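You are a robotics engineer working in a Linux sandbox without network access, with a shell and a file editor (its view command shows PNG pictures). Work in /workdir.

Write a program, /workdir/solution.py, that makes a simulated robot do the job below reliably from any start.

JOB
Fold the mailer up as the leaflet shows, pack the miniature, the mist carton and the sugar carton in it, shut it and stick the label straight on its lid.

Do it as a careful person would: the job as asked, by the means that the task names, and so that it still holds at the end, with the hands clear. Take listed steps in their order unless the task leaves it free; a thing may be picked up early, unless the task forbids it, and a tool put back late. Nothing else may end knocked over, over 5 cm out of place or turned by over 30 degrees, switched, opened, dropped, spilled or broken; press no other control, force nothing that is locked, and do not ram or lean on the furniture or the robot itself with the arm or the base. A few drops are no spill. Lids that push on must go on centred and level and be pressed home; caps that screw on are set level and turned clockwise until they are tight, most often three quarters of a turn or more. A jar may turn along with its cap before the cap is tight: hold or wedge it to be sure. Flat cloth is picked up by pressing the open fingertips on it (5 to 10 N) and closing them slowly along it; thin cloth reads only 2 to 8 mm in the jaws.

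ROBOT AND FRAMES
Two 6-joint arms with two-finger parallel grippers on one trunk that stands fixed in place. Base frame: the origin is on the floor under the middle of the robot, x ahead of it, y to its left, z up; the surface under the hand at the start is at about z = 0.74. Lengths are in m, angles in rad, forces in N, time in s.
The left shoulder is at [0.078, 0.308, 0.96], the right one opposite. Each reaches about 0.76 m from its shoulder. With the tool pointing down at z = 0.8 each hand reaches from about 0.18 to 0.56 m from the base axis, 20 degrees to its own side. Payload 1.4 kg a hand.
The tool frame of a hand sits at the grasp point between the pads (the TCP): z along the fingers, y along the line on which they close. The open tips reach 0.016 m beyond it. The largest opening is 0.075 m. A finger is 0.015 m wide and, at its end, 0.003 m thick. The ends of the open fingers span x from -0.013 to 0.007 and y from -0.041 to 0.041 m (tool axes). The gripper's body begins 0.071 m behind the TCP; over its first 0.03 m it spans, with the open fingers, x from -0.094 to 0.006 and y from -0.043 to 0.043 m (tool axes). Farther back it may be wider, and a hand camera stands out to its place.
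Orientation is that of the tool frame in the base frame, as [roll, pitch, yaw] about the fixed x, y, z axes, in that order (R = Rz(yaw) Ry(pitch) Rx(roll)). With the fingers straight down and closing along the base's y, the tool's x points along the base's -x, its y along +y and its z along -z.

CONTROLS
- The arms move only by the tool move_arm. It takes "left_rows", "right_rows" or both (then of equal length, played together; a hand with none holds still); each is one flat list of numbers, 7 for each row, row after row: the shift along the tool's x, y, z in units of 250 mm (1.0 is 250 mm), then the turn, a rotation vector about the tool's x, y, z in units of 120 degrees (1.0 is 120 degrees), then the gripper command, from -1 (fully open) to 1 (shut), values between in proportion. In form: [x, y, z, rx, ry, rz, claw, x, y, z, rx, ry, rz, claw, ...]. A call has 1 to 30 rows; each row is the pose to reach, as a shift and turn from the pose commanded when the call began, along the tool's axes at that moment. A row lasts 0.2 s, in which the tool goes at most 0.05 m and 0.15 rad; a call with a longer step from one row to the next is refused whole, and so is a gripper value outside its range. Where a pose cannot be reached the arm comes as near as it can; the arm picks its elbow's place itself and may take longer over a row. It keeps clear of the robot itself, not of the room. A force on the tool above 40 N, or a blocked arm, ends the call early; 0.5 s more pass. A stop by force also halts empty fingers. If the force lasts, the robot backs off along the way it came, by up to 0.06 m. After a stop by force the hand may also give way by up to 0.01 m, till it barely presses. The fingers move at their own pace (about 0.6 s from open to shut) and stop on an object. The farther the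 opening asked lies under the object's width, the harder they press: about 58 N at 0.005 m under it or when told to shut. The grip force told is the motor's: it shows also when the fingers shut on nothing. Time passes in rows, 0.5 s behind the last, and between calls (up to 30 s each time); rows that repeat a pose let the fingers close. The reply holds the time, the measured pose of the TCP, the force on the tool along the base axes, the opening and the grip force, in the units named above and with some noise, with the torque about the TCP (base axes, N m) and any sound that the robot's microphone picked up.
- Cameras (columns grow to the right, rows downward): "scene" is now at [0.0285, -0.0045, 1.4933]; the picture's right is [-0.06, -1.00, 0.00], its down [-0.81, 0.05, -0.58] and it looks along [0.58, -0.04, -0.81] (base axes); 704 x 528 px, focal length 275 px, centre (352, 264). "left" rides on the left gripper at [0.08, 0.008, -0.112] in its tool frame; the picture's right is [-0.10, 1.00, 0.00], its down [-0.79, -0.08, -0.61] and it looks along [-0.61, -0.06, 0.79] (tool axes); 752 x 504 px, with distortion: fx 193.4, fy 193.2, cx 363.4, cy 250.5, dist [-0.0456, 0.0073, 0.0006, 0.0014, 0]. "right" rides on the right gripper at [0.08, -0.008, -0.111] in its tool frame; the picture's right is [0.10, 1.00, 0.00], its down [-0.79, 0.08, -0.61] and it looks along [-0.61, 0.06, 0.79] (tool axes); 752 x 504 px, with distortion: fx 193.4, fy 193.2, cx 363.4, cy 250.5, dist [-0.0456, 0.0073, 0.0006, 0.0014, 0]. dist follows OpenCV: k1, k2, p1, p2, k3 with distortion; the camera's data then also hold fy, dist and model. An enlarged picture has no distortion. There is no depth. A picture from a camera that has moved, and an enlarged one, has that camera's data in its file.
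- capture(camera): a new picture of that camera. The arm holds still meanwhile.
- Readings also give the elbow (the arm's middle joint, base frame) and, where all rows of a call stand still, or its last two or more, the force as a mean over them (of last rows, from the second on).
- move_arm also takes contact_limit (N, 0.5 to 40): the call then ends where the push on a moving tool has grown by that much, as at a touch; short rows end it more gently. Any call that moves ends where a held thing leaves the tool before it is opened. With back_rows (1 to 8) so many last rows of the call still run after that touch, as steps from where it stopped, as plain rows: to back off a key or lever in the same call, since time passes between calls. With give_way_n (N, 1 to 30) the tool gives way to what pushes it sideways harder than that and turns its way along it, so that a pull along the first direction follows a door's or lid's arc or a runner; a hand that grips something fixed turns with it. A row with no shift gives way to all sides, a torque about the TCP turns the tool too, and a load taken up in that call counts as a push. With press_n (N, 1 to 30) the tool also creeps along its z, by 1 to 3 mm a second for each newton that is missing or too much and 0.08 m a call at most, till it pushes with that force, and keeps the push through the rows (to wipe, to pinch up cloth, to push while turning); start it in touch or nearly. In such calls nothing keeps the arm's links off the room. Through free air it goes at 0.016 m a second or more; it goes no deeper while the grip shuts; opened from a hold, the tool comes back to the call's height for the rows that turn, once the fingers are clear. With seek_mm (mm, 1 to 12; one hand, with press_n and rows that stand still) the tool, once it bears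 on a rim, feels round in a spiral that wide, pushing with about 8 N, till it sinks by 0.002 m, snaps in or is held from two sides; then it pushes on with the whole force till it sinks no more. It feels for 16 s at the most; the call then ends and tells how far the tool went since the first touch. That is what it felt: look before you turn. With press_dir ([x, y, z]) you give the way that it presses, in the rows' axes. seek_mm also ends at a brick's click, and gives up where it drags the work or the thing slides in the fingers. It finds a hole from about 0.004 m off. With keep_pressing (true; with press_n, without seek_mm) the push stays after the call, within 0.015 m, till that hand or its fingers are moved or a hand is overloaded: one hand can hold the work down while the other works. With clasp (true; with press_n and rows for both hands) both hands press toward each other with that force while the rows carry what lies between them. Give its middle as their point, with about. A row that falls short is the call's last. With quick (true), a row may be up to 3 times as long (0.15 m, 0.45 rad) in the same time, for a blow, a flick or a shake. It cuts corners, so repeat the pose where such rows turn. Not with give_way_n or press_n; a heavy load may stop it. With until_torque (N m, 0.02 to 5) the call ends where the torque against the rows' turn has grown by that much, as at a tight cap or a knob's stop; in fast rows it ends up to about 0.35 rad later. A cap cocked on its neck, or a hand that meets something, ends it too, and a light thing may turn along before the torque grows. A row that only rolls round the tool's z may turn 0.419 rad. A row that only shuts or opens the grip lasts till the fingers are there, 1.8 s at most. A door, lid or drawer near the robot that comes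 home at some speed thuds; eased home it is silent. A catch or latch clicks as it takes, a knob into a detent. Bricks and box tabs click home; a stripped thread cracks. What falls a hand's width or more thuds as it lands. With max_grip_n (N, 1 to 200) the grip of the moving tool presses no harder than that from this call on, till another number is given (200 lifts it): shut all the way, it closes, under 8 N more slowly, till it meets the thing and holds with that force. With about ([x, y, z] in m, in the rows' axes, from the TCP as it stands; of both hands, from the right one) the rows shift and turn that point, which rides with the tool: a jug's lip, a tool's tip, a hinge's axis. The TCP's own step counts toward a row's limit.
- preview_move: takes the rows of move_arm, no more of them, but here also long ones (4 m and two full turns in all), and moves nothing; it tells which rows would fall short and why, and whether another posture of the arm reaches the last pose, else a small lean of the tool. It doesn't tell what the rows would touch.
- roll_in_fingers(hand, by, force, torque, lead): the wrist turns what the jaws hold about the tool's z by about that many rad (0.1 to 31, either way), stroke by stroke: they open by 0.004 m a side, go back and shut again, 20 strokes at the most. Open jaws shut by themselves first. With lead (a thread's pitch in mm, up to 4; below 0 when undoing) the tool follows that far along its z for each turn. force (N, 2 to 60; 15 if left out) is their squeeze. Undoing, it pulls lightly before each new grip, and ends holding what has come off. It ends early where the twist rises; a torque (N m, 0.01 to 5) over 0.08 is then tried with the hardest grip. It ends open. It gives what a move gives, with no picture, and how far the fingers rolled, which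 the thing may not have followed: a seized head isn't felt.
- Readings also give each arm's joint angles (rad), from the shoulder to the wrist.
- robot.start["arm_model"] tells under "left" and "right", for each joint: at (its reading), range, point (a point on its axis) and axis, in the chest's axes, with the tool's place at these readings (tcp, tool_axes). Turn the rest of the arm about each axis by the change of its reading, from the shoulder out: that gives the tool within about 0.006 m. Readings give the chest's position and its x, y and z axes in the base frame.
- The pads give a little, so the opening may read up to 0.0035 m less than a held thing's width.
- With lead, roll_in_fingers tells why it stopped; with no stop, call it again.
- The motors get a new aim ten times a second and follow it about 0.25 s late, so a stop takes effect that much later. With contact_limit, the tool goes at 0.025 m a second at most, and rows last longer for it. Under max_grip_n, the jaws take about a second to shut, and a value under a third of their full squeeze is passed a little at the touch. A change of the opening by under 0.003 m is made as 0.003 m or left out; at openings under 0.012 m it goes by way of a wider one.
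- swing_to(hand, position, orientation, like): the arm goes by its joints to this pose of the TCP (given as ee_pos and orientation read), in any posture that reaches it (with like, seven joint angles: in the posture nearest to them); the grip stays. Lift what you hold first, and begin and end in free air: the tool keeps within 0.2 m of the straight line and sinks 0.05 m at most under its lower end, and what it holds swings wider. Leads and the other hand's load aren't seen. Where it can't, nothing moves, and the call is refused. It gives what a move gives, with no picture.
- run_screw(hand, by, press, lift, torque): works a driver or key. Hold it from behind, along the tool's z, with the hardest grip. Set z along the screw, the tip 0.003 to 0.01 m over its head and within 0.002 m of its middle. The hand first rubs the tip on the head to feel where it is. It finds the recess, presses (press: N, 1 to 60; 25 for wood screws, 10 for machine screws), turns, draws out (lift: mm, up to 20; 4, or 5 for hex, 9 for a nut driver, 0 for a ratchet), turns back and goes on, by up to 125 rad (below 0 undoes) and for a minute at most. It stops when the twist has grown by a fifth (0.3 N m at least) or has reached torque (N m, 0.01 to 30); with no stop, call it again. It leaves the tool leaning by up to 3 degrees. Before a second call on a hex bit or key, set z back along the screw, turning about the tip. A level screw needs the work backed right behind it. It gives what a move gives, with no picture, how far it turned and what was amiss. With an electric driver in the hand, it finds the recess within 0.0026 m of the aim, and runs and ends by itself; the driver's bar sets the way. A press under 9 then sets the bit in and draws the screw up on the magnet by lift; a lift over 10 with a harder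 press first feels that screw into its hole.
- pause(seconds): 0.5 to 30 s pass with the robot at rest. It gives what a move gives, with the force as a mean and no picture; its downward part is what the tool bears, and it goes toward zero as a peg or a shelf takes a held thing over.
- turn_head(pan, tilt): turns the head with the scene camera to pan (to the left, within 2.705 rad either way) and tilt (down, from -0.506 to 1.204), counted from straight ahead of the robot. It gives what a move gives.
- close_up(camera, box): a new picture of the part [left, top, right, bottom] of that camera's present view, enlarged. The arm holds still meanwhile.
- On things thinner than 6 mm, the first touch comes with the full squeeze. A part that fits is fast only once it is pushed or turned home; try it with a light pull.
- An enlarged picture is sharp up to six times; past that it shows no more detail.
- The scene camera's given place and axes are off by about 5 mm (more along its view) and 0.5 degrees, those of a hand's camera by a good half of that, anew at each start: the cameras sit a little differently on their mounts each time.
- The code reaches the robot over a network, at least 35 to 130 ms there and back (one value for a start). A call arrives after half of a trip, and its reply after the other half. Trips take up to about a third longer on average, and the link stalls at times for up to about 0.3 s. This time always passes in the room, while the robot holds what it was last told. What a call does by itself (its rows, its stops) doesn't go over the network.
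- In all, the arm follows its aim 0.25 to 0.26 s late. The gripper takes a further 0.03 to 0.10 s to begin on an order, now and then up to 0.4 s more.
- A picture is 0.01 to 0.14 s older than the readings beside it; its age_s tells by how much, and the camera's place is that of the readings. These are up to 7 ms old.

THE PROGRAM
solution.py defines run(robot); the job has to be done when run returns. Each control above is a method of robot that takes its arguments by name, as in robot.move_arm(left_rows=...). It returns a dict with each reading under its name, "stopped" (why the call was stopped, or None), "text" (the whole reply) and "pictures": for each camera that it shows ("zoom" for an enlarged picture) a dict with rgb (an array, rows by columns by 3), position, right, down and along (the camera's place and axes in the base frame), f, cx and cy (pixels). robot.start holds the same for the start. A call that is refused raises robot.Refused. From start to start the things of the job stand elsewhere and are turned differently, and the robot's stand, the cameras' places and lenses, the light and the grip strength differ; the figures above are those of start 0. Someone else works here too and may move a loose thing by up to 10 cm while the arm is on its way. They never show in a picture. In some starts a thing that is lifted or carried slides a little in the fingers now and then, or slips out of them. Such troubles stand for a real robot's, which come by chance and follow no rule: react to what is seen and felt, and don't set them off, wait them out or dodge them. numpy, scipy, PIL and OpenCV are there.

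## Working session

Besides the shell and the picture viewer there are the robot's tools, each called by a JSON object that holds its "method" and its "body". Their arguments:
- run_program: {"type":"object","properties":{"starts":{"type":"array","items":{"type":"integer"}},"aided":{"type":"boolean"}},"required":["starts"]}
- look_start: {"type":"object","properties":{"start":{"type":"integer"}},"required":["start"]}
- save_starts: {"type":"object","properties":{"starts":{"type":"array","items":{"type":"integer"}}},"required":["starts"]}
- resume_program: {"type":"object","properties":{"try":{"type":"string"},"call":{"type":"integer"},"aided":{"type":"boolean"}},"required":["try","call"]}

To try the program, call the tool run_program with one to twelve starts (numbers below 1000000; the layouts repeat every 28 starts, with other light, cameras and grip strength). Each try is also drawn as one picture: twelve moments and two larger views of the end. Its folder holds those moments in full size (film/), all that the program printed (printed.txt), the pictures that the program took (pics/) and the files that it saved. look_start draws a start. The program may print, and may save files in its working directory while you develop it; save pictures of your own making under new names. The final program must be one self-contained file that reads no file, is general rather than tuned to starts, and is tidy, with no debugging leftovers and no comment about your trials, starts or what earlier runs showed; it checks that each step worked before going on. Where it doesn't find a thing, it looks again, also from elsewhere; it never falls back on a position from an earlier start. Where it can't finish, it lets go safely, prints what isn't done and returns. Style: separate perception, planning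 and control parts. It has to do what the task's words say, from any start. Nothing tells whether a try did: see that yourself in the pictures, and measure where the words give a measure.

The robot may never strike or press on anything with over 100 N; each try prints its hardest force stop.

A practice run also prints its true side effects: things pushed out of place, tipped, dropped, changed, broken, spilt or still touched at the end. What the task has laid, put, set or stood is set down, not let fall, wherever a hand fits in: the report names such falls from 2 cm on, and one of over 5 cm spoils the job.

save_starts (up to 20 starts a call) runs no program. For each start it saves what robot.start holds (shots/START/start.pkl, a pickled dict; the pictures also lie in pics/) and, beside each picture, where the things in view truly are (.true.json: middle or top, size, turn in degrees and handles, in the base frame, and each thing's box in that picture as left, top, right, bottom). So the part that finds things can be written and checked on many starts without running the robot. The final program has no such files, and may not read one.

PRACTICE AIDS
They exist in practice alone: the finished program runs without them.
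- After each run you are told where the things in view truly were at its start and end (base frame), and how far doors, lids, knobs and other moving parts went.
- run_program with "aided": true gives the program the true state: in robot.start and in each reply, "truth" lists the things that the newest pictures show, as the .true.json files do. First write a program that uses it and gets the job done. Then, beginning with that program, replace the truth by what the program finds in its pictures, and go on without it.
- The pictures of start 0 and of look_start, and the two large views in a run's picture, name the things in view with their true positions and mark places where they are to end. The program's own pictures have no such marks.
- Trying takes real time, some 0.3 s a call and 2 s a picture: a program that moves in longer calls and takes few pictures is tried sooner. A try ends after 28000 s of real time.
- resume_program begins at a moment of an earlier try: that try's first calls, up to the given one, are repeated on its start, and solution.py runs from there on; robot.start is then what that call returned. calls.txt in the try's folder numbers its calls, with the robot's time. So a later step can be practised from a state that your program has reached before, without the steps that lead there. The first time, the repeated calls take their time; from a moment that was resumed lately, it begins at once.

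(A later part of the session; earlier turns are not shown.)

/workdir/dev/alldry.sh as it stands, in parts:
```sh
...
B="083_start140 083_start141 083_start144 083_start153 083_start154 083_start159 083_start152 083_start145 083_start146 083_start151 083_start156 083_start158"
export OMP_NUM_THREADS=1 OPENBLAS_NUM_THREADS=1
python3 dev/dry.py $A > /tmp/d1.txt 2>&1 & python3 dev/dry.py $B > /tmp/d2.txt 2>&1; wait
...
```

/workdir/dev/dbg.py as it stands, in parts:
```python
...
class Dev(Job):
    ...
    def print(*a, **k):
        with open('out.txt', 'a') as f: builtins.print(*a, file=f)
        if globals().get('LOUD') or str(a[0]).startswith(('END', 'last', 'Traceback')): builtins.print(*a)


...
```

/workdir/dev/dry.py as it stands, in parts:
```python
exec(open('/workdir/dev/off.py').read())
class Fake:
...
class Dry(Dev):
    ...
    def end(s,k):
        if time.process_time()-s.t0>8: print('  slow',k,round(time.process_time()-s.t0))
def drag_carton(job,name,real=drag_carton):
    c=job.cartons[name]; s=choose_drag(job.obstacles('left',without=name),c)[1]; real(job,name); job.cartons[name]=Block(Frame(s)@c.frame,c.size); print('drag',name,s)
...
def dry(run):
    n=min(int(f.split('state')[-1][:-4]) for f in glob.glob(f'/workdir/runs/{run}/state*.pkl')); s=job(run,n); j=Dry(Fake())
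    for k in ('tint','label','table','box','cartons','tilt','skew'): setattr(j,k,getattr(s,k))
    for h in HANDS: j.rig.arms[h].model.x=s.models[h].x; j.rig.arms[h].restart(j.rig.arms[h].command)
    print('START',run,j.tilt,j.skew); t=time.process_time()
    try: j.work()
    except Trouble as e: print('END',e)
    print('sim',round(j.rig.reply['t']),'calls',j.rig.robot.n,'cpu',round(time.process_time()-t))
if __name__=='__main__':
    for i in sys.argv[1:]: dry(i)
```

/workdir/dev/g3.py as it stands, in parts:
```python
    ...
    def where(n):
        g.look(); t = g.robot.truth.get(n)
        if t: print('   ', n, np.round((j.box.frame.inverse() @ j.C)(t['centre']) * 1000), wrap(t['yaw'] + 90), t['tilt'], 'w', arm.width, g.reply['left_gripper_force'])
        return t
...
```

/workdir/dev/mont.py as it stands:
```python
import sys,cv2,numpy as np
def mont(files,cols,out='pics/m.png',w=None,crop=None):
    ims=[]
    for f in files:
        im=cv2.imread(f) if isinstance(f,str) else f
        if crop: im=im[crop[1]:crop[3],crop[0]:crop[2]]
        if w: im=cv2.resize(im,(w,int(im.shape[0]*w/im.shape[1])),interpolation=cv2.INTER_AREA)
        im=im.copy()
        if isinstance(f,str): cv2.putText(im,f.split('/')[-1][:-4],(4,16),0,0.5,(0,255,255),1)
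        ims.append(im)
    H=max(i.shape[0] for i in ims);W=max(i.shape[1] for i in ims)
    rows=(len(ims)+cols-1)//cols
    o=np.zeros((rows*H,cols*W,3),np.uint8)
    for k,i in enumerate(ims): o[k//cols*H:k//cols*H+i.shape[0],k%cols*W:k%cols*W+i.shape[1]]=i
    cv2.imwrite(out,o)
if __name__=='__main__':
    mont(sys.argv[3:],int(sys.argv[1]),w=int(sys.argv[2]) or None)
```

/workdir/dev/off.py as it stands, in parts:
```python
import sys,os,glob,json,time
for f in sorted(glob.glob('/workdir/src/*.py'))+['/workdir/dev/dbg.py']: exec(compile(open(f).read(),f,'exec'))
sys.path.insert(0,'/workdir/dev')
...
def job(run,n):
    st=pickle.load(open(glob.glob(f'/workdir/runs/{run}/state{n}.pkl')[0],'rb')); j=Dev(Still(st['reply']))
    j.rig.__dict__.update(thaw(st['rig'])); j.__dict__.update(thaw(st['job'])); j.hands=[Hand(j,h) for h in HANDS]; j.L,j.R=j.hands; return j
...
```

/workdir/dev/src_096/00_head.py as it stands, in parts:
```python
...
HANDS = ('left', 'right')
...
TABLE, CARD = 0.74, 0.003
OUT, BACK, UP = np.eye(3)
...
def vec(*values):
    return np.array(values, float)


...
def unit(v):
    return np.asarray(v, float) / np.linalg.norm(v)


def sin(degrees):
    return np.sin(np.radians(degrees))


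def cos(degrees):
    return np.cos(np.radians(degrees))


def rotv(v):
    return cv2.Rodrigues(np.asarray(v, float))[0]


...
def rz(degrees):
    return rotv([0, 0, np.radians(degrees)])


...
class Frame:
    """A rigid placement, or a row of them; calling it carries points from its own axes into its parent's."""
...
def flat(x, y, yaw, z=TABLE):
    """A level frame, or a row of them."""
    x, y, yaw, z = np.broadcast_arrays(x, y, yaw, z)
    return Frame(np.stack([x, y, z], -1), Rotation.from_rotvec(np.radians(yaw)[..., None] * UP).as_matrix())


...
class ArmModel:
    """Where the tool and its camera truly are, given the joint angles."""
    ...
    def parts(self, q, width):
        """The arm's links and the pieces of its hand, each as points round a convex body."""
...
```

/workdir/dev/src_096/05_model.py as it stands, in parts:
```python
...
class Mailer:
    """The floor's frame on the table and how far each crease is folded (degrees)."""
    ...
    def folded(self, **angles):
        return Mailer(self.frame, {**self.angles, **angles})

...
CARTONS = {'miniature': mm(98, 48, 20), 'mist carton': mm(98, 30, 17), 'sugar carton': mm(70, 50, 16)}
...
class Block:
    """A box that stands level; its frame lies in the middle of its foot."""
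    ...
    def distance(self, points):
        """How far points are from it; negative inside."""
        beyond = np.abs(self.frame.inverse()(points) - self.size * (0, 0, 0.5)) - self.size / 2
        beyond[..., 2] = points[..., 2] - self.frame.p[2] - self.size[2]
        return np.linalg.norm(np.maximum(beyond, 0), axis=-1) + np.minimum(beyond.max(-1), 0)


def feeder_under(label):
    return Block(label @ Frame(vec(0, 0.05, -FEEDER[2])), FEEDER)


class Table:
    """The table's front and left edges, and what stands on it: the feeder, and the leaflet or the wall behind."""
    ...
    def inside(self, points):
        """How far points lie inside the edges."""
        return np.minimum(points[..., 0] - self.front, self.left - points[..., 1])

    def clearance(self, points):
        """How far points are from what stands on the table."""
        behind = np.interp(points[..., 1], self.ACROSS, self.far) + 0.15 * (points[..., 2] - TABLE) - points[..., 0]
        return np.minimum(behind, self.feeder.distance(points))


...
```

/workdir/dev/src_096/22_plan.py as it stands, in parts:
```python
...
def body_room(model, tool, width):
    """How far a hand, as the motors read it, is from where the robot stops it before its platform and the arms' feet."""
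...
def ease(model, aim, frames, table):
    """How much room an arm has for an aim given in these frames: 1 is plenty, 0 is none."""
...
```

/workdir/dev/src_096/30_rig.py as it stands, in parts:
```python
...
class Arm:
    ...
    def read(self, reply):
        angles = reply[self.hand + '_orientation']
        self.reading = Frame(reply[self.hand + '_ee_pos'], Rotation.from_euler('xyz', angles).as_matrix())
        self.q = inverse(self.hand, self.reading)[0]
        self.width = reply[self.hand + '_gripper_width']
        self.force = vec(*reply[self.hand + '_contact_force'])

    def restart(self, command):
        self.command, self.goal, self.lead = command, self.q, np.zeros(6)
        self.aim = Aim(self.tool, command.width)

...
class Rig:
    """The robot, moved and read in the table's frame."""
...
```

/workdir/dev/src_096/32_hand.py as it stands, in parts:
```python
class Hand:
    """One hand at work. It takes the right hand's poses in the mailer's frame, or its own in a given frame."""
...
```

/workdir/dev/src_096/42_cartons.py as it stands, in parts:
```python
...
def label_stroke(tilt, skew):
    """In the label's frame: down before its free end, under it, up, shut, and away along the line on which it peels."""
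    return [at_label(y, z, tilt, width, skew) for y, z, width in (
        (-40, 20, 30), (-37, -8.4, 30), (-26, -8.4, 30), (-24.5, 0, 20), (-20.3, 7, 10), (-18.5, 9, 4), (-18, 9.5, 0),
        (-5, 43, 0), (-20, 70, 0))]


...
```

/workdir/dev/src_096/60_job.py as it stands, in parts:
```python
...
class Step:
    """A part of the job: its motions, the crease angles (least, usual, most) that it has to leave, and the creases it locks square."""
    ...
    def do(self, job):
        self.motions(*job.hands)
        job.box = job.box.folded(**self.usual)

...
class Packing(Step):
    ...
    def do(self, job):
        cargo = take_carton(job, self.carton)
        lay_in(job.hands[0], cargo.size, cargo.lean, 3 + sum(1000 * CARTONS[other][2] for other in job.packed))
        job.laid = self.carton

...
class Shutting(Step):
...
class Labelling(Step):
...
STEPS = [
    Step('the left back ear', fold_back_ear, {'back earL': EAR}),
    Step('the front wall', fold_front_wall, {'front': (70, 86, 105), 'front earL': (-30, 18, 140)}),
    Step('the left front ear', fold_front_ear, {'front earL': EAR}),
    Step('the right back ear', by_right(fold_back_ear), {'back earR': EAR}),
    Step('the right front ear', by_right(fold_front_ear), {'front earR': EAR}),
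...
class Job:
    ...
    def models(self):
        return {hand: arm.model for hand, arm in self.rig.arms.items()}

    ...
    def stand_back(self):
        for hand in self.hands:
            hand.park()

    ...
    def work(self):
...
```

```bash
cd /workdir && cat > dev/mc.py <<'E'
"""Monte Carlo of the planner: mc.py first last [v]"""
import os; os.environ['OMP_NUM_THREADS']=os.environ['OPENBLAS_NUM_THREADS']='1'
SRC=os.environ.get('SRC','/workdir/src')
_t=open('/workdir/dev/off.py').read().replace('/workdir/src',SRC); exec(_t)
exec(open('/workdir/dev/dry.py').read().split('\n',1)[1].split('def drag_carton')[0])
import io,contextlib
cv2.setNumThreads(1)
RUNS="083_start140 083_start141 080_start58 080_start59 087_start144 087_start33 087_start174 076_start7 097_start288 087_start177 080_start10 097_start291 083_start152 083_start153 087_start154 080_start15 087_start156 097_start297 087_start186 087_start187".split()
def first(r): return job(r,min(int(f.split('state')[-1][:-4]) for f in glob.glob(f'/workdir/runs/{r}/state*.pkl')))
def fits(j,c,name,gap):
    pts=np.vstack([j.box.points]+[o.points for n,o in j.cartons.items() if n!=name]); pts=pts[pts[:,2]<TABLE+0.03]
    return c.distance(pts*(1,1,0)+TABLE*UP).min()>gap and j.table.inside(c.corners).min()>-0.015 and j.table.clearance(c.corners).min()>0.012
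class World(Fake):
    def preview_move(s,**k):
        for h in HANDS:
            if h+'_rows' in k:
                for i,r in enumerate(np.reshape(k[h+'_rows'],(-1,7))):
                    F=s.F[h]@Frame(r[:3]*.25,rotv(r[3:6]*np.radians(120)))
                    if F.p[0]<0.36 and body_room(s.zero,F,s.w[h])<s.margin: return {'text':f'{h} hand would fall short: row {i+1} body'}
        return {'text':''}
    def move_arm(s,**k):
        r=Fake.move_arm(s,**k); j=s.j
        P={h:np.vstack(j.models[h].parts(j.rig.arms[h].goal,s.w[h])[1:]) for h in HANDS}
        for h in HANDS:
            if h+'_rows' in k:
                if j.table.clearance(P[h]).min()<-0.001 and j.step!=14: j.warn.add(f'hit{j.step}')
                for n,c in j.cartons.items():
                    if n!=j.busy and c.distance(P[h]).min()<-0.002: j.warn.add(f'knock{j.step}')
        return r
class MC(Dry):
    busy=None
    def note(s,t,*h):
        if t and t.startswith(('slid','drawn')):
            s.box=Mailer(s.box.frame@flat(*s.rng.normal(0,[.007,.005,2.5] if t[0]=='s' else [.003,.003,1.5]),0),s.box.angles); s.slides+=1
            for n,c in s.cartons.items():
                if c.distance(s.box.points).min()<-0.002: s.warn.add(f'shove{s.step}')
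        if t and t.startswith('aside'): s.asides+=1
        Dry.note(s,t,*h)
    def begin(s,k):
        if k!=s.step and k: s.box=Mailer(s.box.frame@flat(*s.rng.normal(0,[.003,.003,2] if k not in (8,9,10) else [0,0,0]),0),s.box.angles)
        s.step=k
    def locate(s,n): s.busy=s.busy if n in s.cartons and s.dragging else n; return s.cartons[n]
    dragging=False
    def disturb(s,n):
        if n==s.victim:
            s.victim=None; c=s.cartons[n]
            for _ in range(50):
                a=s.rng.uniform(0,360); d=Block(Frame(s.rng.uniform(.05,.1)*vec(cos(a),sin(a),0))@c.frame@Frame(R=rz(s.rng.uniform(-20,20))),c.size)
                if fits(s,d,n,0.004): s.cartons[n]=d; print('DISTURB',n,d.frame.p,round(d.frame.yaw)); return True
    def locate_from_hand(s,n):
        s.busy=n
        if not s.disturb(n): s.rig.robot.r.block=s.cartons[n].size[1]
        return s.cartons[n]
def choose_drag(*a,real=choose_drag):
    global LAST; LAST=real(*a); return LAST
def drag_carton(job,name,real=drag_carton):
    c=job.cartons[name]; job.busy=name; job.dragging=True
    try: real(job,name)
    finally: job.dragging=False
    job.drags+=1; print('drag',name,LAST[0] if len(LAST)>2 else '',LAST[-1],LAST[-2].frame.R[:,2].round(2))
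    if not job.disturb(name):
        job.cartons[name]=d=Block(Frame(LAST[-1]*job.rng.uniform(.75,1))@c.frame@Frame(R=rz(job.rng.normal(0,8))),c.size)
        for _ in range(40):
            if d.distance(job.box.points).min()>0: break
            job.box=Mailer(Frame(0.004*unit(LAST[-1]))@job.box.frame,job.box.angles); job.warn.add('pushed')
Hand.lag=np.zeros(3)
lies_in=lid_is_down=lambda *a:True
label_offset=lambda *a:Frame()
Rig.settle=lambda *a,**k:None
def _done(self,job):
    ok=job.laid==self.carton; job.laid=None
    if ok: job.packed.append(self.carton)
    job.stand_back(); return ok
Packing.done=_done
def _do(self,job,do=Step.do): job.did=False; do(self,job); job.did=self
def _sdone(self,job):
    if job.did is self: job.box=job.box.folded(**self.usual); return True
    job.box=Mailer(job.box.frame,job.shapes[job.step].angles); job.recognised=True; return False
Step.do=_do; Step.done=Shutting.done=_sdone
Labelling.done=lambda self,job: job.laid=='label'
def make(seed):
    rng=np.random.default_rng(seed); np.random.seed(seed); U=rng.uniform
    w=World(); w.zero=ArmModel('left'); w.margin=U(-0.004,0.009); j=MC(w); w.j=j; j.rng=rng; j.warn=set(); j.slides=j.asides=j.drags=0; j.did=None
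    s=first(RUNS[seed//2%20]); m=first(RUNS[rng.integers(20)])
    for k in ('tint','label','table','box','cartons'): setattr(j,k,getattr(s,k))
    for h in HANDS: j.rig.arms[h].model.x=m.models[h].x; j.rig.arms[h].restart(j.rig.arms[h].command)
    while seed%2:
        f=U(.2,.32); j.label=flat(f+U(.06,.29),U(-.49,-.31),U(-120,-55),0.815)
        j.table=Table(f,U(.42,.63),np.where(Table.ACROSS>U(-.02,.2),f+U(.35,.42),f+.62),feeder_under(j.label)); j.cartons={}
        yaw=U(-135,-60) if U()<.7 else U(-180,180)
        for _ in range(100):
            j.box=Mailer(flat(f+U(.05,.21),U(-.2,.03),yaw))
            if j.table.clearance(j.box.points).min()>0.01 and j.table.inside(j.box.corners).min()>-0.08 and j.box.frame.p[0]>0.255: break
        else: continue
        for n in CARTONS:
            for _ in range(300):
                c=Block(flat(f+U(.02,.33),U(.09,.42) if U()<.9 else U(-.04,.09),U(0,180)),CARTONS[n])
                if fits(j,c,n,0.02): j.cartons[n]=c; break
        if len(j.cartons)==3: break
    j.victim=list(CARTONS)[rng.integers(3)] if U()<.7 else None
    j.tilt,j.skew=max(product((40,33,26),(22,11,0)),key=lambda way:min(0.5,*(ease(j.models['right'],aim,j.label,None) for aim in label_stroke(*way))))
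    j.shapes=[Mailer(Frame())]
    for st in STEPS: j.shapes.append(j.shapes[-1].folded(**st.usual))
    return j
def one(seed,verbose=False):
    buf=io.StringIO(); t=time.process_time(); end='ok'
    with contextlib.redirect_stdout(sys.stdout if verbose else buf):
        j=make(seed); f=lambda F:f'{F.p[0]:.2f},{F.p[1]:.2f},{F.yaw:.0f}'
        print('front %.2f left %.2f'%(j.table.front,j.table.left),np.interp([-.1,0,.1,.2,.4],j.table.ACROSS,j.table.far).round(2),'box',f(j.box.frame),'label',f(j.label),*[f(c.frame) for c in j.cartons.values()],'margin %.3f'%j.rig.robot.r.margin)
        try: j.work()
        except Trouble as e: end=f'FAIL@{j.step} {e}'
        except Exception: end='CRASH '+traceback.format_exc()[-300:].replace('\n','|')
    tr=[l.split(': ',1)[1][:45] for l in buf.getvalue().split('\n') if ': ' in l and not l.startswith(' ')]
    print(seed,end[:330 if end[0]=='C' else 70],f's{j.slides} a{j.asides} d{j.drags} cpu{time.process_time()-t:.0f}',*sorted(j.warn),*(f'[{x}]x{tr.count(x)}' for x in dict.fromkeys(tr)),flush=True); return j
if __name__=='__main__':
    a=sys.argv[1:]
    if a[0]=='v': [one(int(s),True) for s in a[1:]]
    elif a[0]=='l': [one(int(s)) for s in a[1:]]
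    else: [one(s) for s in range(*map(int,a))]
E
export SRC=/workdir/dev/src_096; (timeout 560 python3 dev/mc.py 0 80 2 > /tmp/mc0.txt 2>&1 & timeout 560 python3 dev/mc.py 1 80 2 > /tmp/mc1.txt 2>&1; wait); cat /tmp/mc0.txt /tmp/mc1.txt | wc -l; cat /tmp/mc0.txt /tmp/mc1.txt | grep -vE "ok s[0-9]+ a[0-9] d[0-9] cpu[0-9]+$" | cut -c1-250
```

```text
80
0 FAIL@5 right hand would fall short: row 2 body s2 a3 d0 cpu8 [right hand would fall short: row 2 body]x1
2 CRASH |  File "/workdir/dev/src_096/40_fold.py", line 256, in fold_wing|    hand.job.note(172, hand)|    ~~~~~~~~~~~~~^^^^^^^^^^^|  File "/workdir/dev/mc.py", line 33, in note|    if t and t.startswith(('slid','drawn')):|             ^^^^^^^^^^^^|A
4 FAIL@5 right hand would fall short: row 2 body s4 a2 d0 cpu9 [right hand would fall short: row 2 body]x1
6 CRASH |  File "/workdir/dev/src_096/40_fold.py", line 256, in fold_wing|    hand.job.note(172, hand)|    ~~~~~~~~~~~~~^^^^^^^^^^^|  File "/workdir/dev/mc.py", line 33, in note|    if t and t.startswith(('slid','drawn')):|             ^^^^^^^^^^^^|A
8 CRASH |  File "/workdir/dev/src_096/40_fold.py", line 256, in fold_wing|    hand.job.note(172, hand)|    ~~~~~~~~~~~~~^^^^^^^^^^^|  File "/workdir/dev/mc.py", line 33, in note|    if t and t.startswith(('slid','drawn')):|             ^^^^^^^^^^^^|A
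10 CRASH |  File "/workdir/dev/src_096/40_fold.py", line 256, in fold_wing|    hand.job.note(172, hand)|    ~~~~~~~~~~~~~^^^^^^^^^^^|  File "/workdir/dev/mc.py", line 33, in note|    if t and t.startswith(('slid','drawn')):|             ^^^^^^^^^^^^|
12 CRASH |  File "/workdir/dev/src_096/40_fold.py", line 256, in fold_wing|    hand.job.note(172, hand)|    ~~~~~~~~~~~~~^^^^^^^^^^^|  File "/workdir/dev/mc.py", line 33, in note|    if t and t.startswith(('slid','drawn')):|             ^^^^^^^^^^^^|
14 FAIL@5 right hand would fall short: row 2 body s6 a2 d0 cpu10 [right hand would fall short: row 2 body]x1
16 CRASH |  File "/workdir/dev/src_096/40_fold.py", line 256, in fold_wing|    hand.job.note(172, hand)|    ~~~~~~~~~~~~~^^^^^^^^^^^|  File "/workdir/dev/mc.py", line 33, in note|    if t and t.startswith(('slid','drawn')):|             ^^^^^^^^^^^^|
18 CRASH |  File "/workdir/dev/src_096/40_fold.py", line 256, in fold_wing|    hand.job.note(172, hand)|    ~~~~~~~~~~~~~^^^^^^^^^^^|  File "/workdir/dev/mc.py", line 33, in note|    if t and t.startswith(('slid','drawn')):|             ^^^^^^^^^^^^|
20 CRASH |  File "/workdir/dev/src_096/40_fold.py", line 256, in fold_wing|    hand.job.note(172, hand)|    ~~~~~~~~~~~~~^^^^^^^^^^^|  File "/workdir/dev/mc.py", line 33, in note|    if t and t.startswith(('slid','drawn')):|             ^^^^^^^^^^^^|
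22 CRASH |  File "/workdir/dev/src_096/40_fold.py", line 256, in fold_wing|    hand.job.note(172, hand)|    ~~~~~~~~~~~~~^^^^^^^^^^^|  File "/workdir/dev/mc.py", line 33, in note|    if t and t.startswith(('slid','drawn')):|             ^^^^^^^^^^^^|
24 FAIL@7 the step "packing the miniature" does not succeed s4 a5 d0 cpu10 knock1 knock5 [the left hand cannot reach [ 0.403 -0.004  0.]x4
26 CRASH |  File "/workdir/dev/src_096/40_fold.py", line 256, in fold_wing|    hand.job.note(172, hand)|    ~~~~~~~~~~~~~^^^^^^^^^^^|  File "/workdir/dev/mc.py", line 33, in note|    if t and t.startswith(('slid','drawn')):|             ^^^^^^^^^^^^|
28 CRASH |  File "/workdir/dev/src_096/40_fold.py", line 256, in fold_wing|    hand.job.note(172, hand)|    ~~~~~~~~~~~~~^^^^^^^^^^^|  File "/workdir/dev/mc.py", line 33, in note|    if t and t.startswith(('slid','drawn')):|             ^^^^^^^^^^^^|
30 CRASH |  File "/workdir/dev/src_096/40_fold.py", line 256, in fold_wing|    hand.job.note(172, hand)|    ~~~~~~~~~~~~~^^^^^^^^^^^|  File "/workdir/dev/mc.py", line 33, in note|    if t and t.startswith(('slid','drawn')):|             ^^^^^^^^^^^^|
32 CRASH |  File "/workdir/dev/src_096/40_fold.py", line 256, in fold_wing|    hand.job.note(172, hand)|    ~~~~~~~~~~~~~^^^^^^^^^^^|  File "/workdir/dev/mc.py", line 33, in note|    if t and t.startswith(('slid','drawn')):|             ^^^^^^^^^^^^|
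34 CRASH |  File "/workdir/dev/src_096/40_fold.py", line 256, in fold_wing|    hand.job.note(172, hand)|    ~~~~~~~~~~~~~^^^^^^^^^^^|  File "/workdir/dev/mc.py", line 33, in note|    if t and t.startswith(('slid','drawn')):|             ^^^^^^^^^^^^|
36 CRASH |  File "/workdir/dev/src_096/40_fold.py", line 256, in fold_wing|    hand.job.note(172, hand)|    ~~~~~~~~~~~~~^^^^^^^^^^^|  File "/workdir/dev/mc.py", line 33, in note|    if t and t.startswith(('slid','drawn')):|             ^^^^^^^^^^^^|
38 CRASH |  File "/workdir/dev/src_096/40_fold.py", line 256, in fold_wing|    hand.job.note(172, hand)|    ~~~~~~~~~~~~~^^^^^^^^^^^|  File "/workdir/dev/mc.py", line 33, in note|    if t and t.startswith(('slid','drawn')):|             ^^^^^^^^^^^^|
40 CRASH |  File "/workdir/dev/src_096/40_fold.py", line 256, in fold_wing|    hand.job.note(172, hand)|    ~~~~~~~~~~~~~^^^^^^^^^^^|  File "/workdir/dev/mc.py", line 33, in note|    if t and t.startswith(('slid','drawn')):|             ^^^^^^^^^^^^|
42 FAIL@5 right hand would fall short: row 2 body s2 a1 d0 cpu7 [right hand would fall short: row 2 body]x1
44 CRASH |  File "/workdir/dev/src_096/40_fold.py", line 256, in fold_wing|    hand.job.note(172, hand)|    ~~~~~~~~~~~~~^^^^^^^^^^^|  File "/workdir/dev/mc.py", line 33, in note|    if t and t.startswith(('slid','drawn')):|             ^^^^^^^^^^^^|
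46 CRASH |  File "/workdir/dev/src_096/40_fold.py", line 256, in fold_wing|    hand.job.note(172, hand)|    ~~~~~~~~~~~~~^^^^^^^^^^^|  File "/workdir/dev/mc.py", line 33, in note|    if t and t.startswith(('slid','drawn')):|             ^^^^^^^^^^^^|
48 CRASH |  File "/workdir/dev/src_096/40_fold.py", line 256, in fold_wing|    hand.job.note(172, hand)|    ~~~~~~~~~~~~~^^^^^^^^^^^|  File "/workdir/dev/mc.py", line 33, in note|    if t and t.startswith(('slid','drawn')):|             ^^^^^^^^^^^^|
50 CRASH |  File "/workdir/dev/src_096/40_fold.py", line 256, in fold_wing|    hand.job.note(172, hand)|    ~~~~~~~~~~~~~^^^^^^^^^^^|  File "/workdir/dev/mc.py", line 33, in note|    if t and t.startswith(('slid','drawn')):|             ^^^^^^^^^^^^|
52 CRASH |  File "/workdir/dev/src_096/40_fold.py", line 256, in fold_wing|    hand.job.note(172, hand)|    ~~~~~~~~~~~~~^^^^^^^^^^^|  File "/workdir/dev/mc.py", line 33, in note|    if t and t.startswith(('slid','drawn')):|             ^^^^^^^^^^^^|
54 CRASH |  File "/workdir/dev/src_096/40_fold.py", line 256, in fold_wing|    hand.job.note(172, hand)|    ~~~~~~~~~~~~~^^^^^^^^^^^|  File "/workdir/dev/mc.py", line 33, in note|    if t and t.startswith(('slid','drawn')):|             ^^^^^^^^^^^^|
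56 CRASH |  File "/workdir/dev/src_096/40_fold.py", line 256, in fold_wing|    hand.job.note(172, hand)|    ~~~~~~~~~~~~~^^^^^^^^^^^|  File "/workdir/dev/mc.py", line 33, in note|    if t and t.startswith(('slid','drawn')):|             ^^^^^^^^^^^^|
58 CRASH |  File "/workdir/dev/src_096/40_fold.py", line 256, in fold_wing|    hand.job.note(172, hand)|    ~~~~~~~~~~~~~^^^^^^^^^^^|  File "/workdir/dev/mc.py", line 33, in note|    if t and t.startswith(('slid','drawn')):|             ^^^^^^^^^^^^|
60 CRASH |  File "/workdir/dev/src_096/40_fold.py", line 256, in fold_wing|    hand.job.note(172, hand)|    ~~~~~~~~~~~~~^^^^^^^^^^^|  File "/workdir/dev/mc.py", line 33, in note|    if t and t.startswith(('slid','drawn')):|             ^^^^^^^^^^^^|
62 CRASH |  File "/workdir/dev/src_096/40_fold.py", line 256, in fold_wing|    hand.job.note(172, hand)|    ~~~~~~~~~~~~~^^^^^^^^^^^|  File "/workdir/dev/mc.py", line 33, in note|    if t and t.startswith(('slid','drawn')):|             ^^^^^^^^^^^^|
64 FAIL@5 right hand would fall short: row 2 body s3 a0 d0 cpu8 knock5 [right hand would fall short: row 1 body]x1
66 CRASH |  File "/workdir/dev/src_096/40_fold.py", line 256, in fold_wing|    hand.job.note(172, hand)|    ~~~~~~~~~~~~~^^^^^^^^^^^|  File "/workdir/dev/mc.py", line 33, in note|    if t and t.startswith(('slid','drawn')):|             ^^^^^^^^^^^^|
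68 CRASH |  File "/workdir/dev/src_096/40_fold.py", line 256, in fold_wing|    hand.job.note(172, hand)|    ~~~~~~~~~~~~~^^^^^^^^^^^|  File "/workdir/dev/mc.py", line 33, in note|    if t and t.startswith(('slid','drawn')):|             ^^^^^^^^^^^^|
70 CRASH |  File "/workdir/dev/src_096/40_fold.py", line 256, in fold_wing|    hand.job.note(172, hand)|    ~~~~~~~~~~~~~^^^^^^^^^^^|  File "/workdir/dev/mc.py", line 33, in note|    if t and t.startswith(('slid','drawn')):|             ^^^^^^^^^^^^|
72 CRASH |  File "/workdir/dev/src_096/40_fold.py", line 256, in fold_wing|    hand.job.note(172, hand)|    ~~~~~~~~~~~~~^^^^^^^^^^^|  File "/workdir/dev/mc.py", line 33, in note|    if t and t.startswith(('slid','drawn')):|             ^^^^^^^^^^^^|
74 CRASH |  File "/workdir/dev/src_096/40_fold.py", line 256, in fold_wing|    hand.job.note(172, hand)|    ~~~~~~~~~~~~~^^^^^^^^^^^|  File "/workdir/dev/mc.py", line 33, in note|    if t and t.startswith(('slid','drawn')):|             ^^^^^^^^^^^^|
76 FAIL@5 right hand would fall short: row 2 body s2 a1 d0 cpu7 [right hand would fall short: row 2 body]x1
78 CRASH |  File "/workdir/dev/src_096/40_fold.py", line 256, in fold_wing|    hand.job.note(172, hand)|    ~~~~~~~~~~~~~^^^^^^^^^^^|  File "/workdir/dev/mc.py", line 33, in note|    if t and t.startswith(('slid','drawn')):|             ^^^^^^^^^^^^|
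1 CRASH |  File "/workdir/dev/src_096/40_fold.py", line 256, in fold_wing|    hand.job.note(172, hand)|    ~~~~~~~~~~~~~^^^^^^^^^^^|  File "/workdir/dev/mc.py", line 33, in note|    if t and t.startswith(('slid','drawn')):|             ^^^^^^^^^^^^|A
3 CRASH |  File "/workdir/dev/src_096/40_fold.py", line 256, in fold_wing|    hand.job.note(172, hand)|    ~~~~~~~~~~~~~^^^^^^^^^^^|  File "/workdir/dev/mc.py", line 33, in note|    if t and t.startswith(('slid','drawn')):|             ^^^^^^^^^^^^|A
5 FAIL@0 left hand would fall short: row 2 body s0 a1 d0 cpu3 [left hand would fall short: row 2 body]x2
7 CRASH |  File "/workdir/dev/src_096/40_fold.py", line 256, in fold_wing|    hand.job.note(172, hand)|    ~~~~~~~~~~~~~^^^^^^^^^^^|  File "/workdir/dev/mc.py", line 33, in note|    if t and t.startswith(('slid','drawn')):|             ^^^^^^^^^^^^|A
9 CRASH |  File "/workdir/dev/src_096/40_fold.py", line 256, in fold_wing|    hand.job.note(172, hand)|    ~~~~~~~~~~~~~^^^^^^^^^^^|  File "/workdir/dev/mc.py", line 33, in note|    if t and t.startswith(('slid','drawn')):|             ^^^^^^^^^^^^|A
11 CRASH |  File "/workdir/dev/src_096/40_fold.py", line 256, in fold_wing|    hand.job.note(172, hand)|    ~~~~~~~~~~~~~^^^^^^^^^^^|  File "/workdir/dev/mc.py", line 33, in note|    if t and t.startswith(('slid','drawn')):|             ^^^^^^^^^^^^|
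13 CRASH |  File "/workdir/dev/src_096/40_fold.py", line 256, in fold_wing|    hand.job.note(172, hand)|    ~~~~~~~~~~~~~^^^^^^^^^^^|  File "/workdir/dev/mc.py", line 33, in note|    if t and t.startswith(('slid','drawn')):|             ^^^^^^^^^^^^|
15 CRASH |  File "/workdir/dev/src_096/40_fold.py", line 256, in fold_wing|    hand.job.note(172, hand)|    ~~~~~~~~~~~~~^^^^^^^^^^^|  File "/workdir/dev/mc.py", line 33, in note|    if t and t.startswith(('slid','drawn')):|             ^^^^^^^^^^^^|
17 CRASH |  File "/workdir/dev/src_096/40_fold.py", line 256, in fold_wing|    hand.job.note(172, hand)|    ~~~~~~~~~~~~~^^^^^^^^^^^|  File "/workdir/dev/mc.py", line 33, in note|    if t and t.startswith(('slid','drawn')):|             ^^^^^^^^^^^^|
19 CRASH |  File "/workdir/dev/src_096/40_fold.py", line 256, in fold_wing|    hand.job.note(172, hand)|    ~~~~~~~~~~~~~^^^^^^^^^^^|  File "/workdir/dev/mc.py", line 33, in note|    if t and t.startswith(('slid','drawn')):|             ^^^^^^^^^^^^|
21 CRASH |  File "/workdir/dev/src_096/40_fold.py", line 256, in fold_wing|    hand.job.note(172, hand)|    ~~~~~~~~~~~~~^^^^^^^^^^^|  File "/workdir/dev/mc.py", line 33, in note|    if t and t.startswith(('slid','drawn')):|             ^^^^^^^^^^^^|
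23 CRASH |  File "/workdir/dev/src_096/40_fold.py", line 256, in fold_wing|    hand.job.note(172, hand)|    ~~~~~~~~~~~~~^^^^^^^^^^^|  File "/workdir/dev/mc.py", line 33, in note|    if t and t.startswith(('slid','drawn')):|             ^^^^^^^^^^^^|
25 CRASH |  File "/workdir/dev/src_096/40_fold.py", line 256, in fold_wing|    hand.job.note(172, hand)|    ~~~~~~~~~~~~~^^^^^^^^^^^|  File "/workdir/dev/mc.py", line 33, in note|    if t and t.startswith(('slid','drawn')):|             ^^^^^^^^^^^^|
27 FAIL@1 the step "the front wall" does not succeed s34 a0 d0 cpu29 [left hand would fall short: row 2 body]x1 [the mailer cannot be brought to its place]x3
29 CRASH |  File "/workdir/dev/src_096/40_fold.py", line 256, in fold_wing|    hand.job.note(172, hand)|    ~~~~~~~~~~~~~^^^^^^^^^^^|  File "/workdir/dev/mc.py", line 33, in note|    if t and t.startswith(('slid','drawn')):|             ^^^^^^^^^^^^|
31 CRASH |  File "/workdir/dev/src_096/40_fold.py", line 256, in fold_wing|    hand.job.note(172, hand)|    ~~~~~~~~~~~~~^^^^^^^^^^^|  File "/workdir/dev/mc.py", line 33, in note|    if t and t.startswith(('slid','drawn')):|             ^^^^^^^^^^^^|
33 CRASH |  File "/workdir/dev/src_096/40_fold.py", line 256, in fold_wing|    hand.job.note(172, hand)|    ~~~~~~~~~~~~~^^^^^^^^^^^|  File "/workdir/dev/mc.py", line 33, in note|    if t and t.startswith(('slid','drawn')):|             ^^^^^^^^^^^^|
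35 CRASH |  File "/workdir/dev/src_096/40_fold.py", line 256, in fold_wing|    hand.job.note(172, hand)|    ~~~~~~~~~~~~~^^^^^^^^^^^|  File "/workdir/dev/mc.py", line 33, in note|    if t and t.startswith(('slid','drawn')):|             ^^^^^^^^^^^^|
37 CRASH |  File "/workdir/dev/src_096/40_fold.py", line 256, in fold_wing|    hand.job.note(172, hand)|    ~~~~~~~~~~~~~^^^^^^^^^^^|  File "/workdir/dev/mc.py", line 33, in note|    if t and t.startswith(('slid','drawn')):|             ^^^^^^^^^^^^|
39 CRASH |  File "/workdir/dev/src_096/40_fold.py", line 256, in fold_wing|    hand.job.note(172, hand)|    ~~~~~~~~~~~~~^^^^^^^^^^^|  File "/workdir/dev/mc.py", line 33, in note|    if t and t.startswith(('slid','drawn')):|             ^^^^^^^^^^^^|
41 CRASH |  File "/workdir/dev/src_096/40_fold.py", line 256, in fold_wing|    hand.job.note(172, hand)|    ~~~~~~~~~~~~~^^^^^^^^^^^|  File "/workdir/dev/mc.py", line 33, in note|    if t and t.startswith(('slid','drawn')):|             ^^^^^^^^^^^^|
43 CRASH |  File "/workdir/dev/src_096/40_fold.py", line 256, in fold_wing|    hand.job.note(172, hand)|    ~~~~~~~~~~~~~^^^^^^^^^^^|  File "/workdir/dev/mc.py", line 33, in note|    if t and t.startswith(('slid','drawn')):|             ^^^^^^^^^^^^|
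45 CRASH |  File "/workdir/dev/src_096/40_fold.py", line 256, in fold_wing|    hand.job.note(172, hand)|    ~~~~~~~~~~~~~^^^^^^^^^^^|  File "/workdir/dev/mc.py", line 33, in note|    if t and t.startswith(('slid','drawn')):|             ^^^^^^^^^^^^|
47 CRASH |  File "/workdir/dev/src_096/40_fold.py", line 256, in fold_wing|    hand.job.note(172, hand)|    ~~~~~~~~~~~~~^^^^^^^^^^^|  File "/workdir/dev/mc.py", line 33, in note|    if t and t.startswith(('slid','drawn')):|             ^^^^^^^^^^^^|
49 CRASH |  File "/workdir/dev/src_096/40_fold.py", line 256, in fold_wing|    hand.job.note(172, hand)|    ~~~~~~~~~~~~~^^^^^^^^^^^|  File "/workdir/dev/mc.py", line 33, in note|    if t and t.startswith(('slid','drawn')):|             ^^^^^^^^^^^^|
51 CRASH |  File "/workdir/dev/src_096/40_fold.py", line 256, in fold_wing|    hand.job.note(172, hand)|    ~~~~~~~~~~~~~^^^^^^^^^^^|  File "/workdir/dev/mc.py", line 33, in note|    if t and t.startswith(('slid','drawn')):|             ^^^^^^^^^^^^|
53 CRASH |  File "/workdir/dev/src_096/40_fold.py", line 256, in fold_wing|    hand.job.note(172, hand)|    ~~~~~~~~~~~~~^^^^^^^^^^^|  File "/workdir/dev/mc.py", line 33, in note|    if t and t.startswith(('slid','drawn')):|             ^^^^^^^^^^^^|
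55 CRASH |  File "/workdir/dev/src_096/40_fold.py", line 256, in fold_wing|    hand.job.note(172, hand)|    ~~~~~~~~~~~~~^^^^^^^^^^^|  File "/workdir/dev/mc.py", line 33, in note|    if t and t.startswith(('slid','drawn')):|             ^^^^^^^^^^^^|
57 CRASH |  File "/workdir/dev/src_096/40_fold.py", line 256, in fold_wing|    hand.job.note(172, hand)|    ~~~~~~~~~~~~~^^^^^^^^^^^|  File "/workdir/dev/mc.py", line 33, in note|    if t and t.startswith(('slid','drawn')):|             ^^^^^^^^^^^^|
59 CRASH |  File "/workdir/dev/src_096/40_fold.py", line 256, in fold_wing|    hand.job.note(172, hand)|    ~~~~~~~~~~~~~^^^^^^^^^^^|  File "/workdir/dev/mc.py", line 33, in note|    if t and t.startswith(('slid','drawn')):|             ^^^^^^^^^^^^|
61 CRASH |  File "/workdir/dev/src_096/40_fold.py", line 256, in fold_wing|    hand.job.note(172, hand)|    ~~~~~~~~~~~~~^^^^^^^^^^^|  File "/workdir/dev/mc.py", line 33, in note|    if t and t.startswith(('slid','drawn')):|             ^^^^^^^^^^^^|
63 CRASH |  File "/workdir/dev/src_096/40_fold.py", line 256, in fold_wing|    hand.job.note(172, hand)|    ~~~~~~~~~~~~~^^^^^^^^^^^|  File "/workdir/dev/mc.py", line 33, in note|    if t and t.startswith(('slid','drawn')):|             ^^^^^^^^^^^^|
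65 FAIL@5 the step "the back and left walls" does not succeed s16 a7 d0 cpu23 hit5 [the ear slips in the jaws]x1 [there is no room for the miniature]x3
67 CRASH |  File "/workdir/dev/src_096/40_fold.py", line 256, in fold_wing|    hand.job.note(172, hand)|    ~~~~~~~~~~~~~^^^^^^^^^^^|  File "/workdir/dev/mc.py", line 33, in note|    if t and t.startswith(('slid','drawn')):|             ^^^^^^^^^^^^|
69 FAIL@5 the step "the back and left walls" does not succeed s3 a6 d0 cpu10 [there is no room for the sugar carton]x4
71 FAIL@7 the step "packing the miniature" does not succeed s4 a1 d0 cpu12 [the miniature lies out of reach]x4
73 CRASH |  File "/workdir/dev/src_096/40_fold.py", line 256, in fold_wing|    hand.job.note(172, hand)|    ~~~~~~~~~~~~~^^^^^^^^^^^|  File "/workdir/dev/mc.py", line 33, in note|    if t and t.startswith(('slid','drawn')):|             ^^^^^^^^^^^^|
75 CRASH |  File "/workdir/dev/src_096/40_fold.py", line 256, in fold_wing|    hand.job.note(172, hand)|    ~~~~~~~~~~~~~^^^^^^^^^^^|  File "/workdir/dev/mc.py", line 33, in note|    if t and t.startswith(('slid','drawn')):|             ^^^^^^^^^^^^|
77 FAIL@0 the step "the left back ear" does not succeed s1 a5 d0 cpu8 [there is no room for the sugar carton]x4
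79 CRASH |  File "/workdir/dev/src_096/40_fold.py", line 256, in fold_wing|    hand.job.note(172, hand)|    ~~~~~~~~~~~~~^^^^^^^^^^^|  File "/workdir/dev/mc.py", line 33, in note|    if t and t.startswith(('slid','drawn')):|             ^^^^^^^^^^^^|
```

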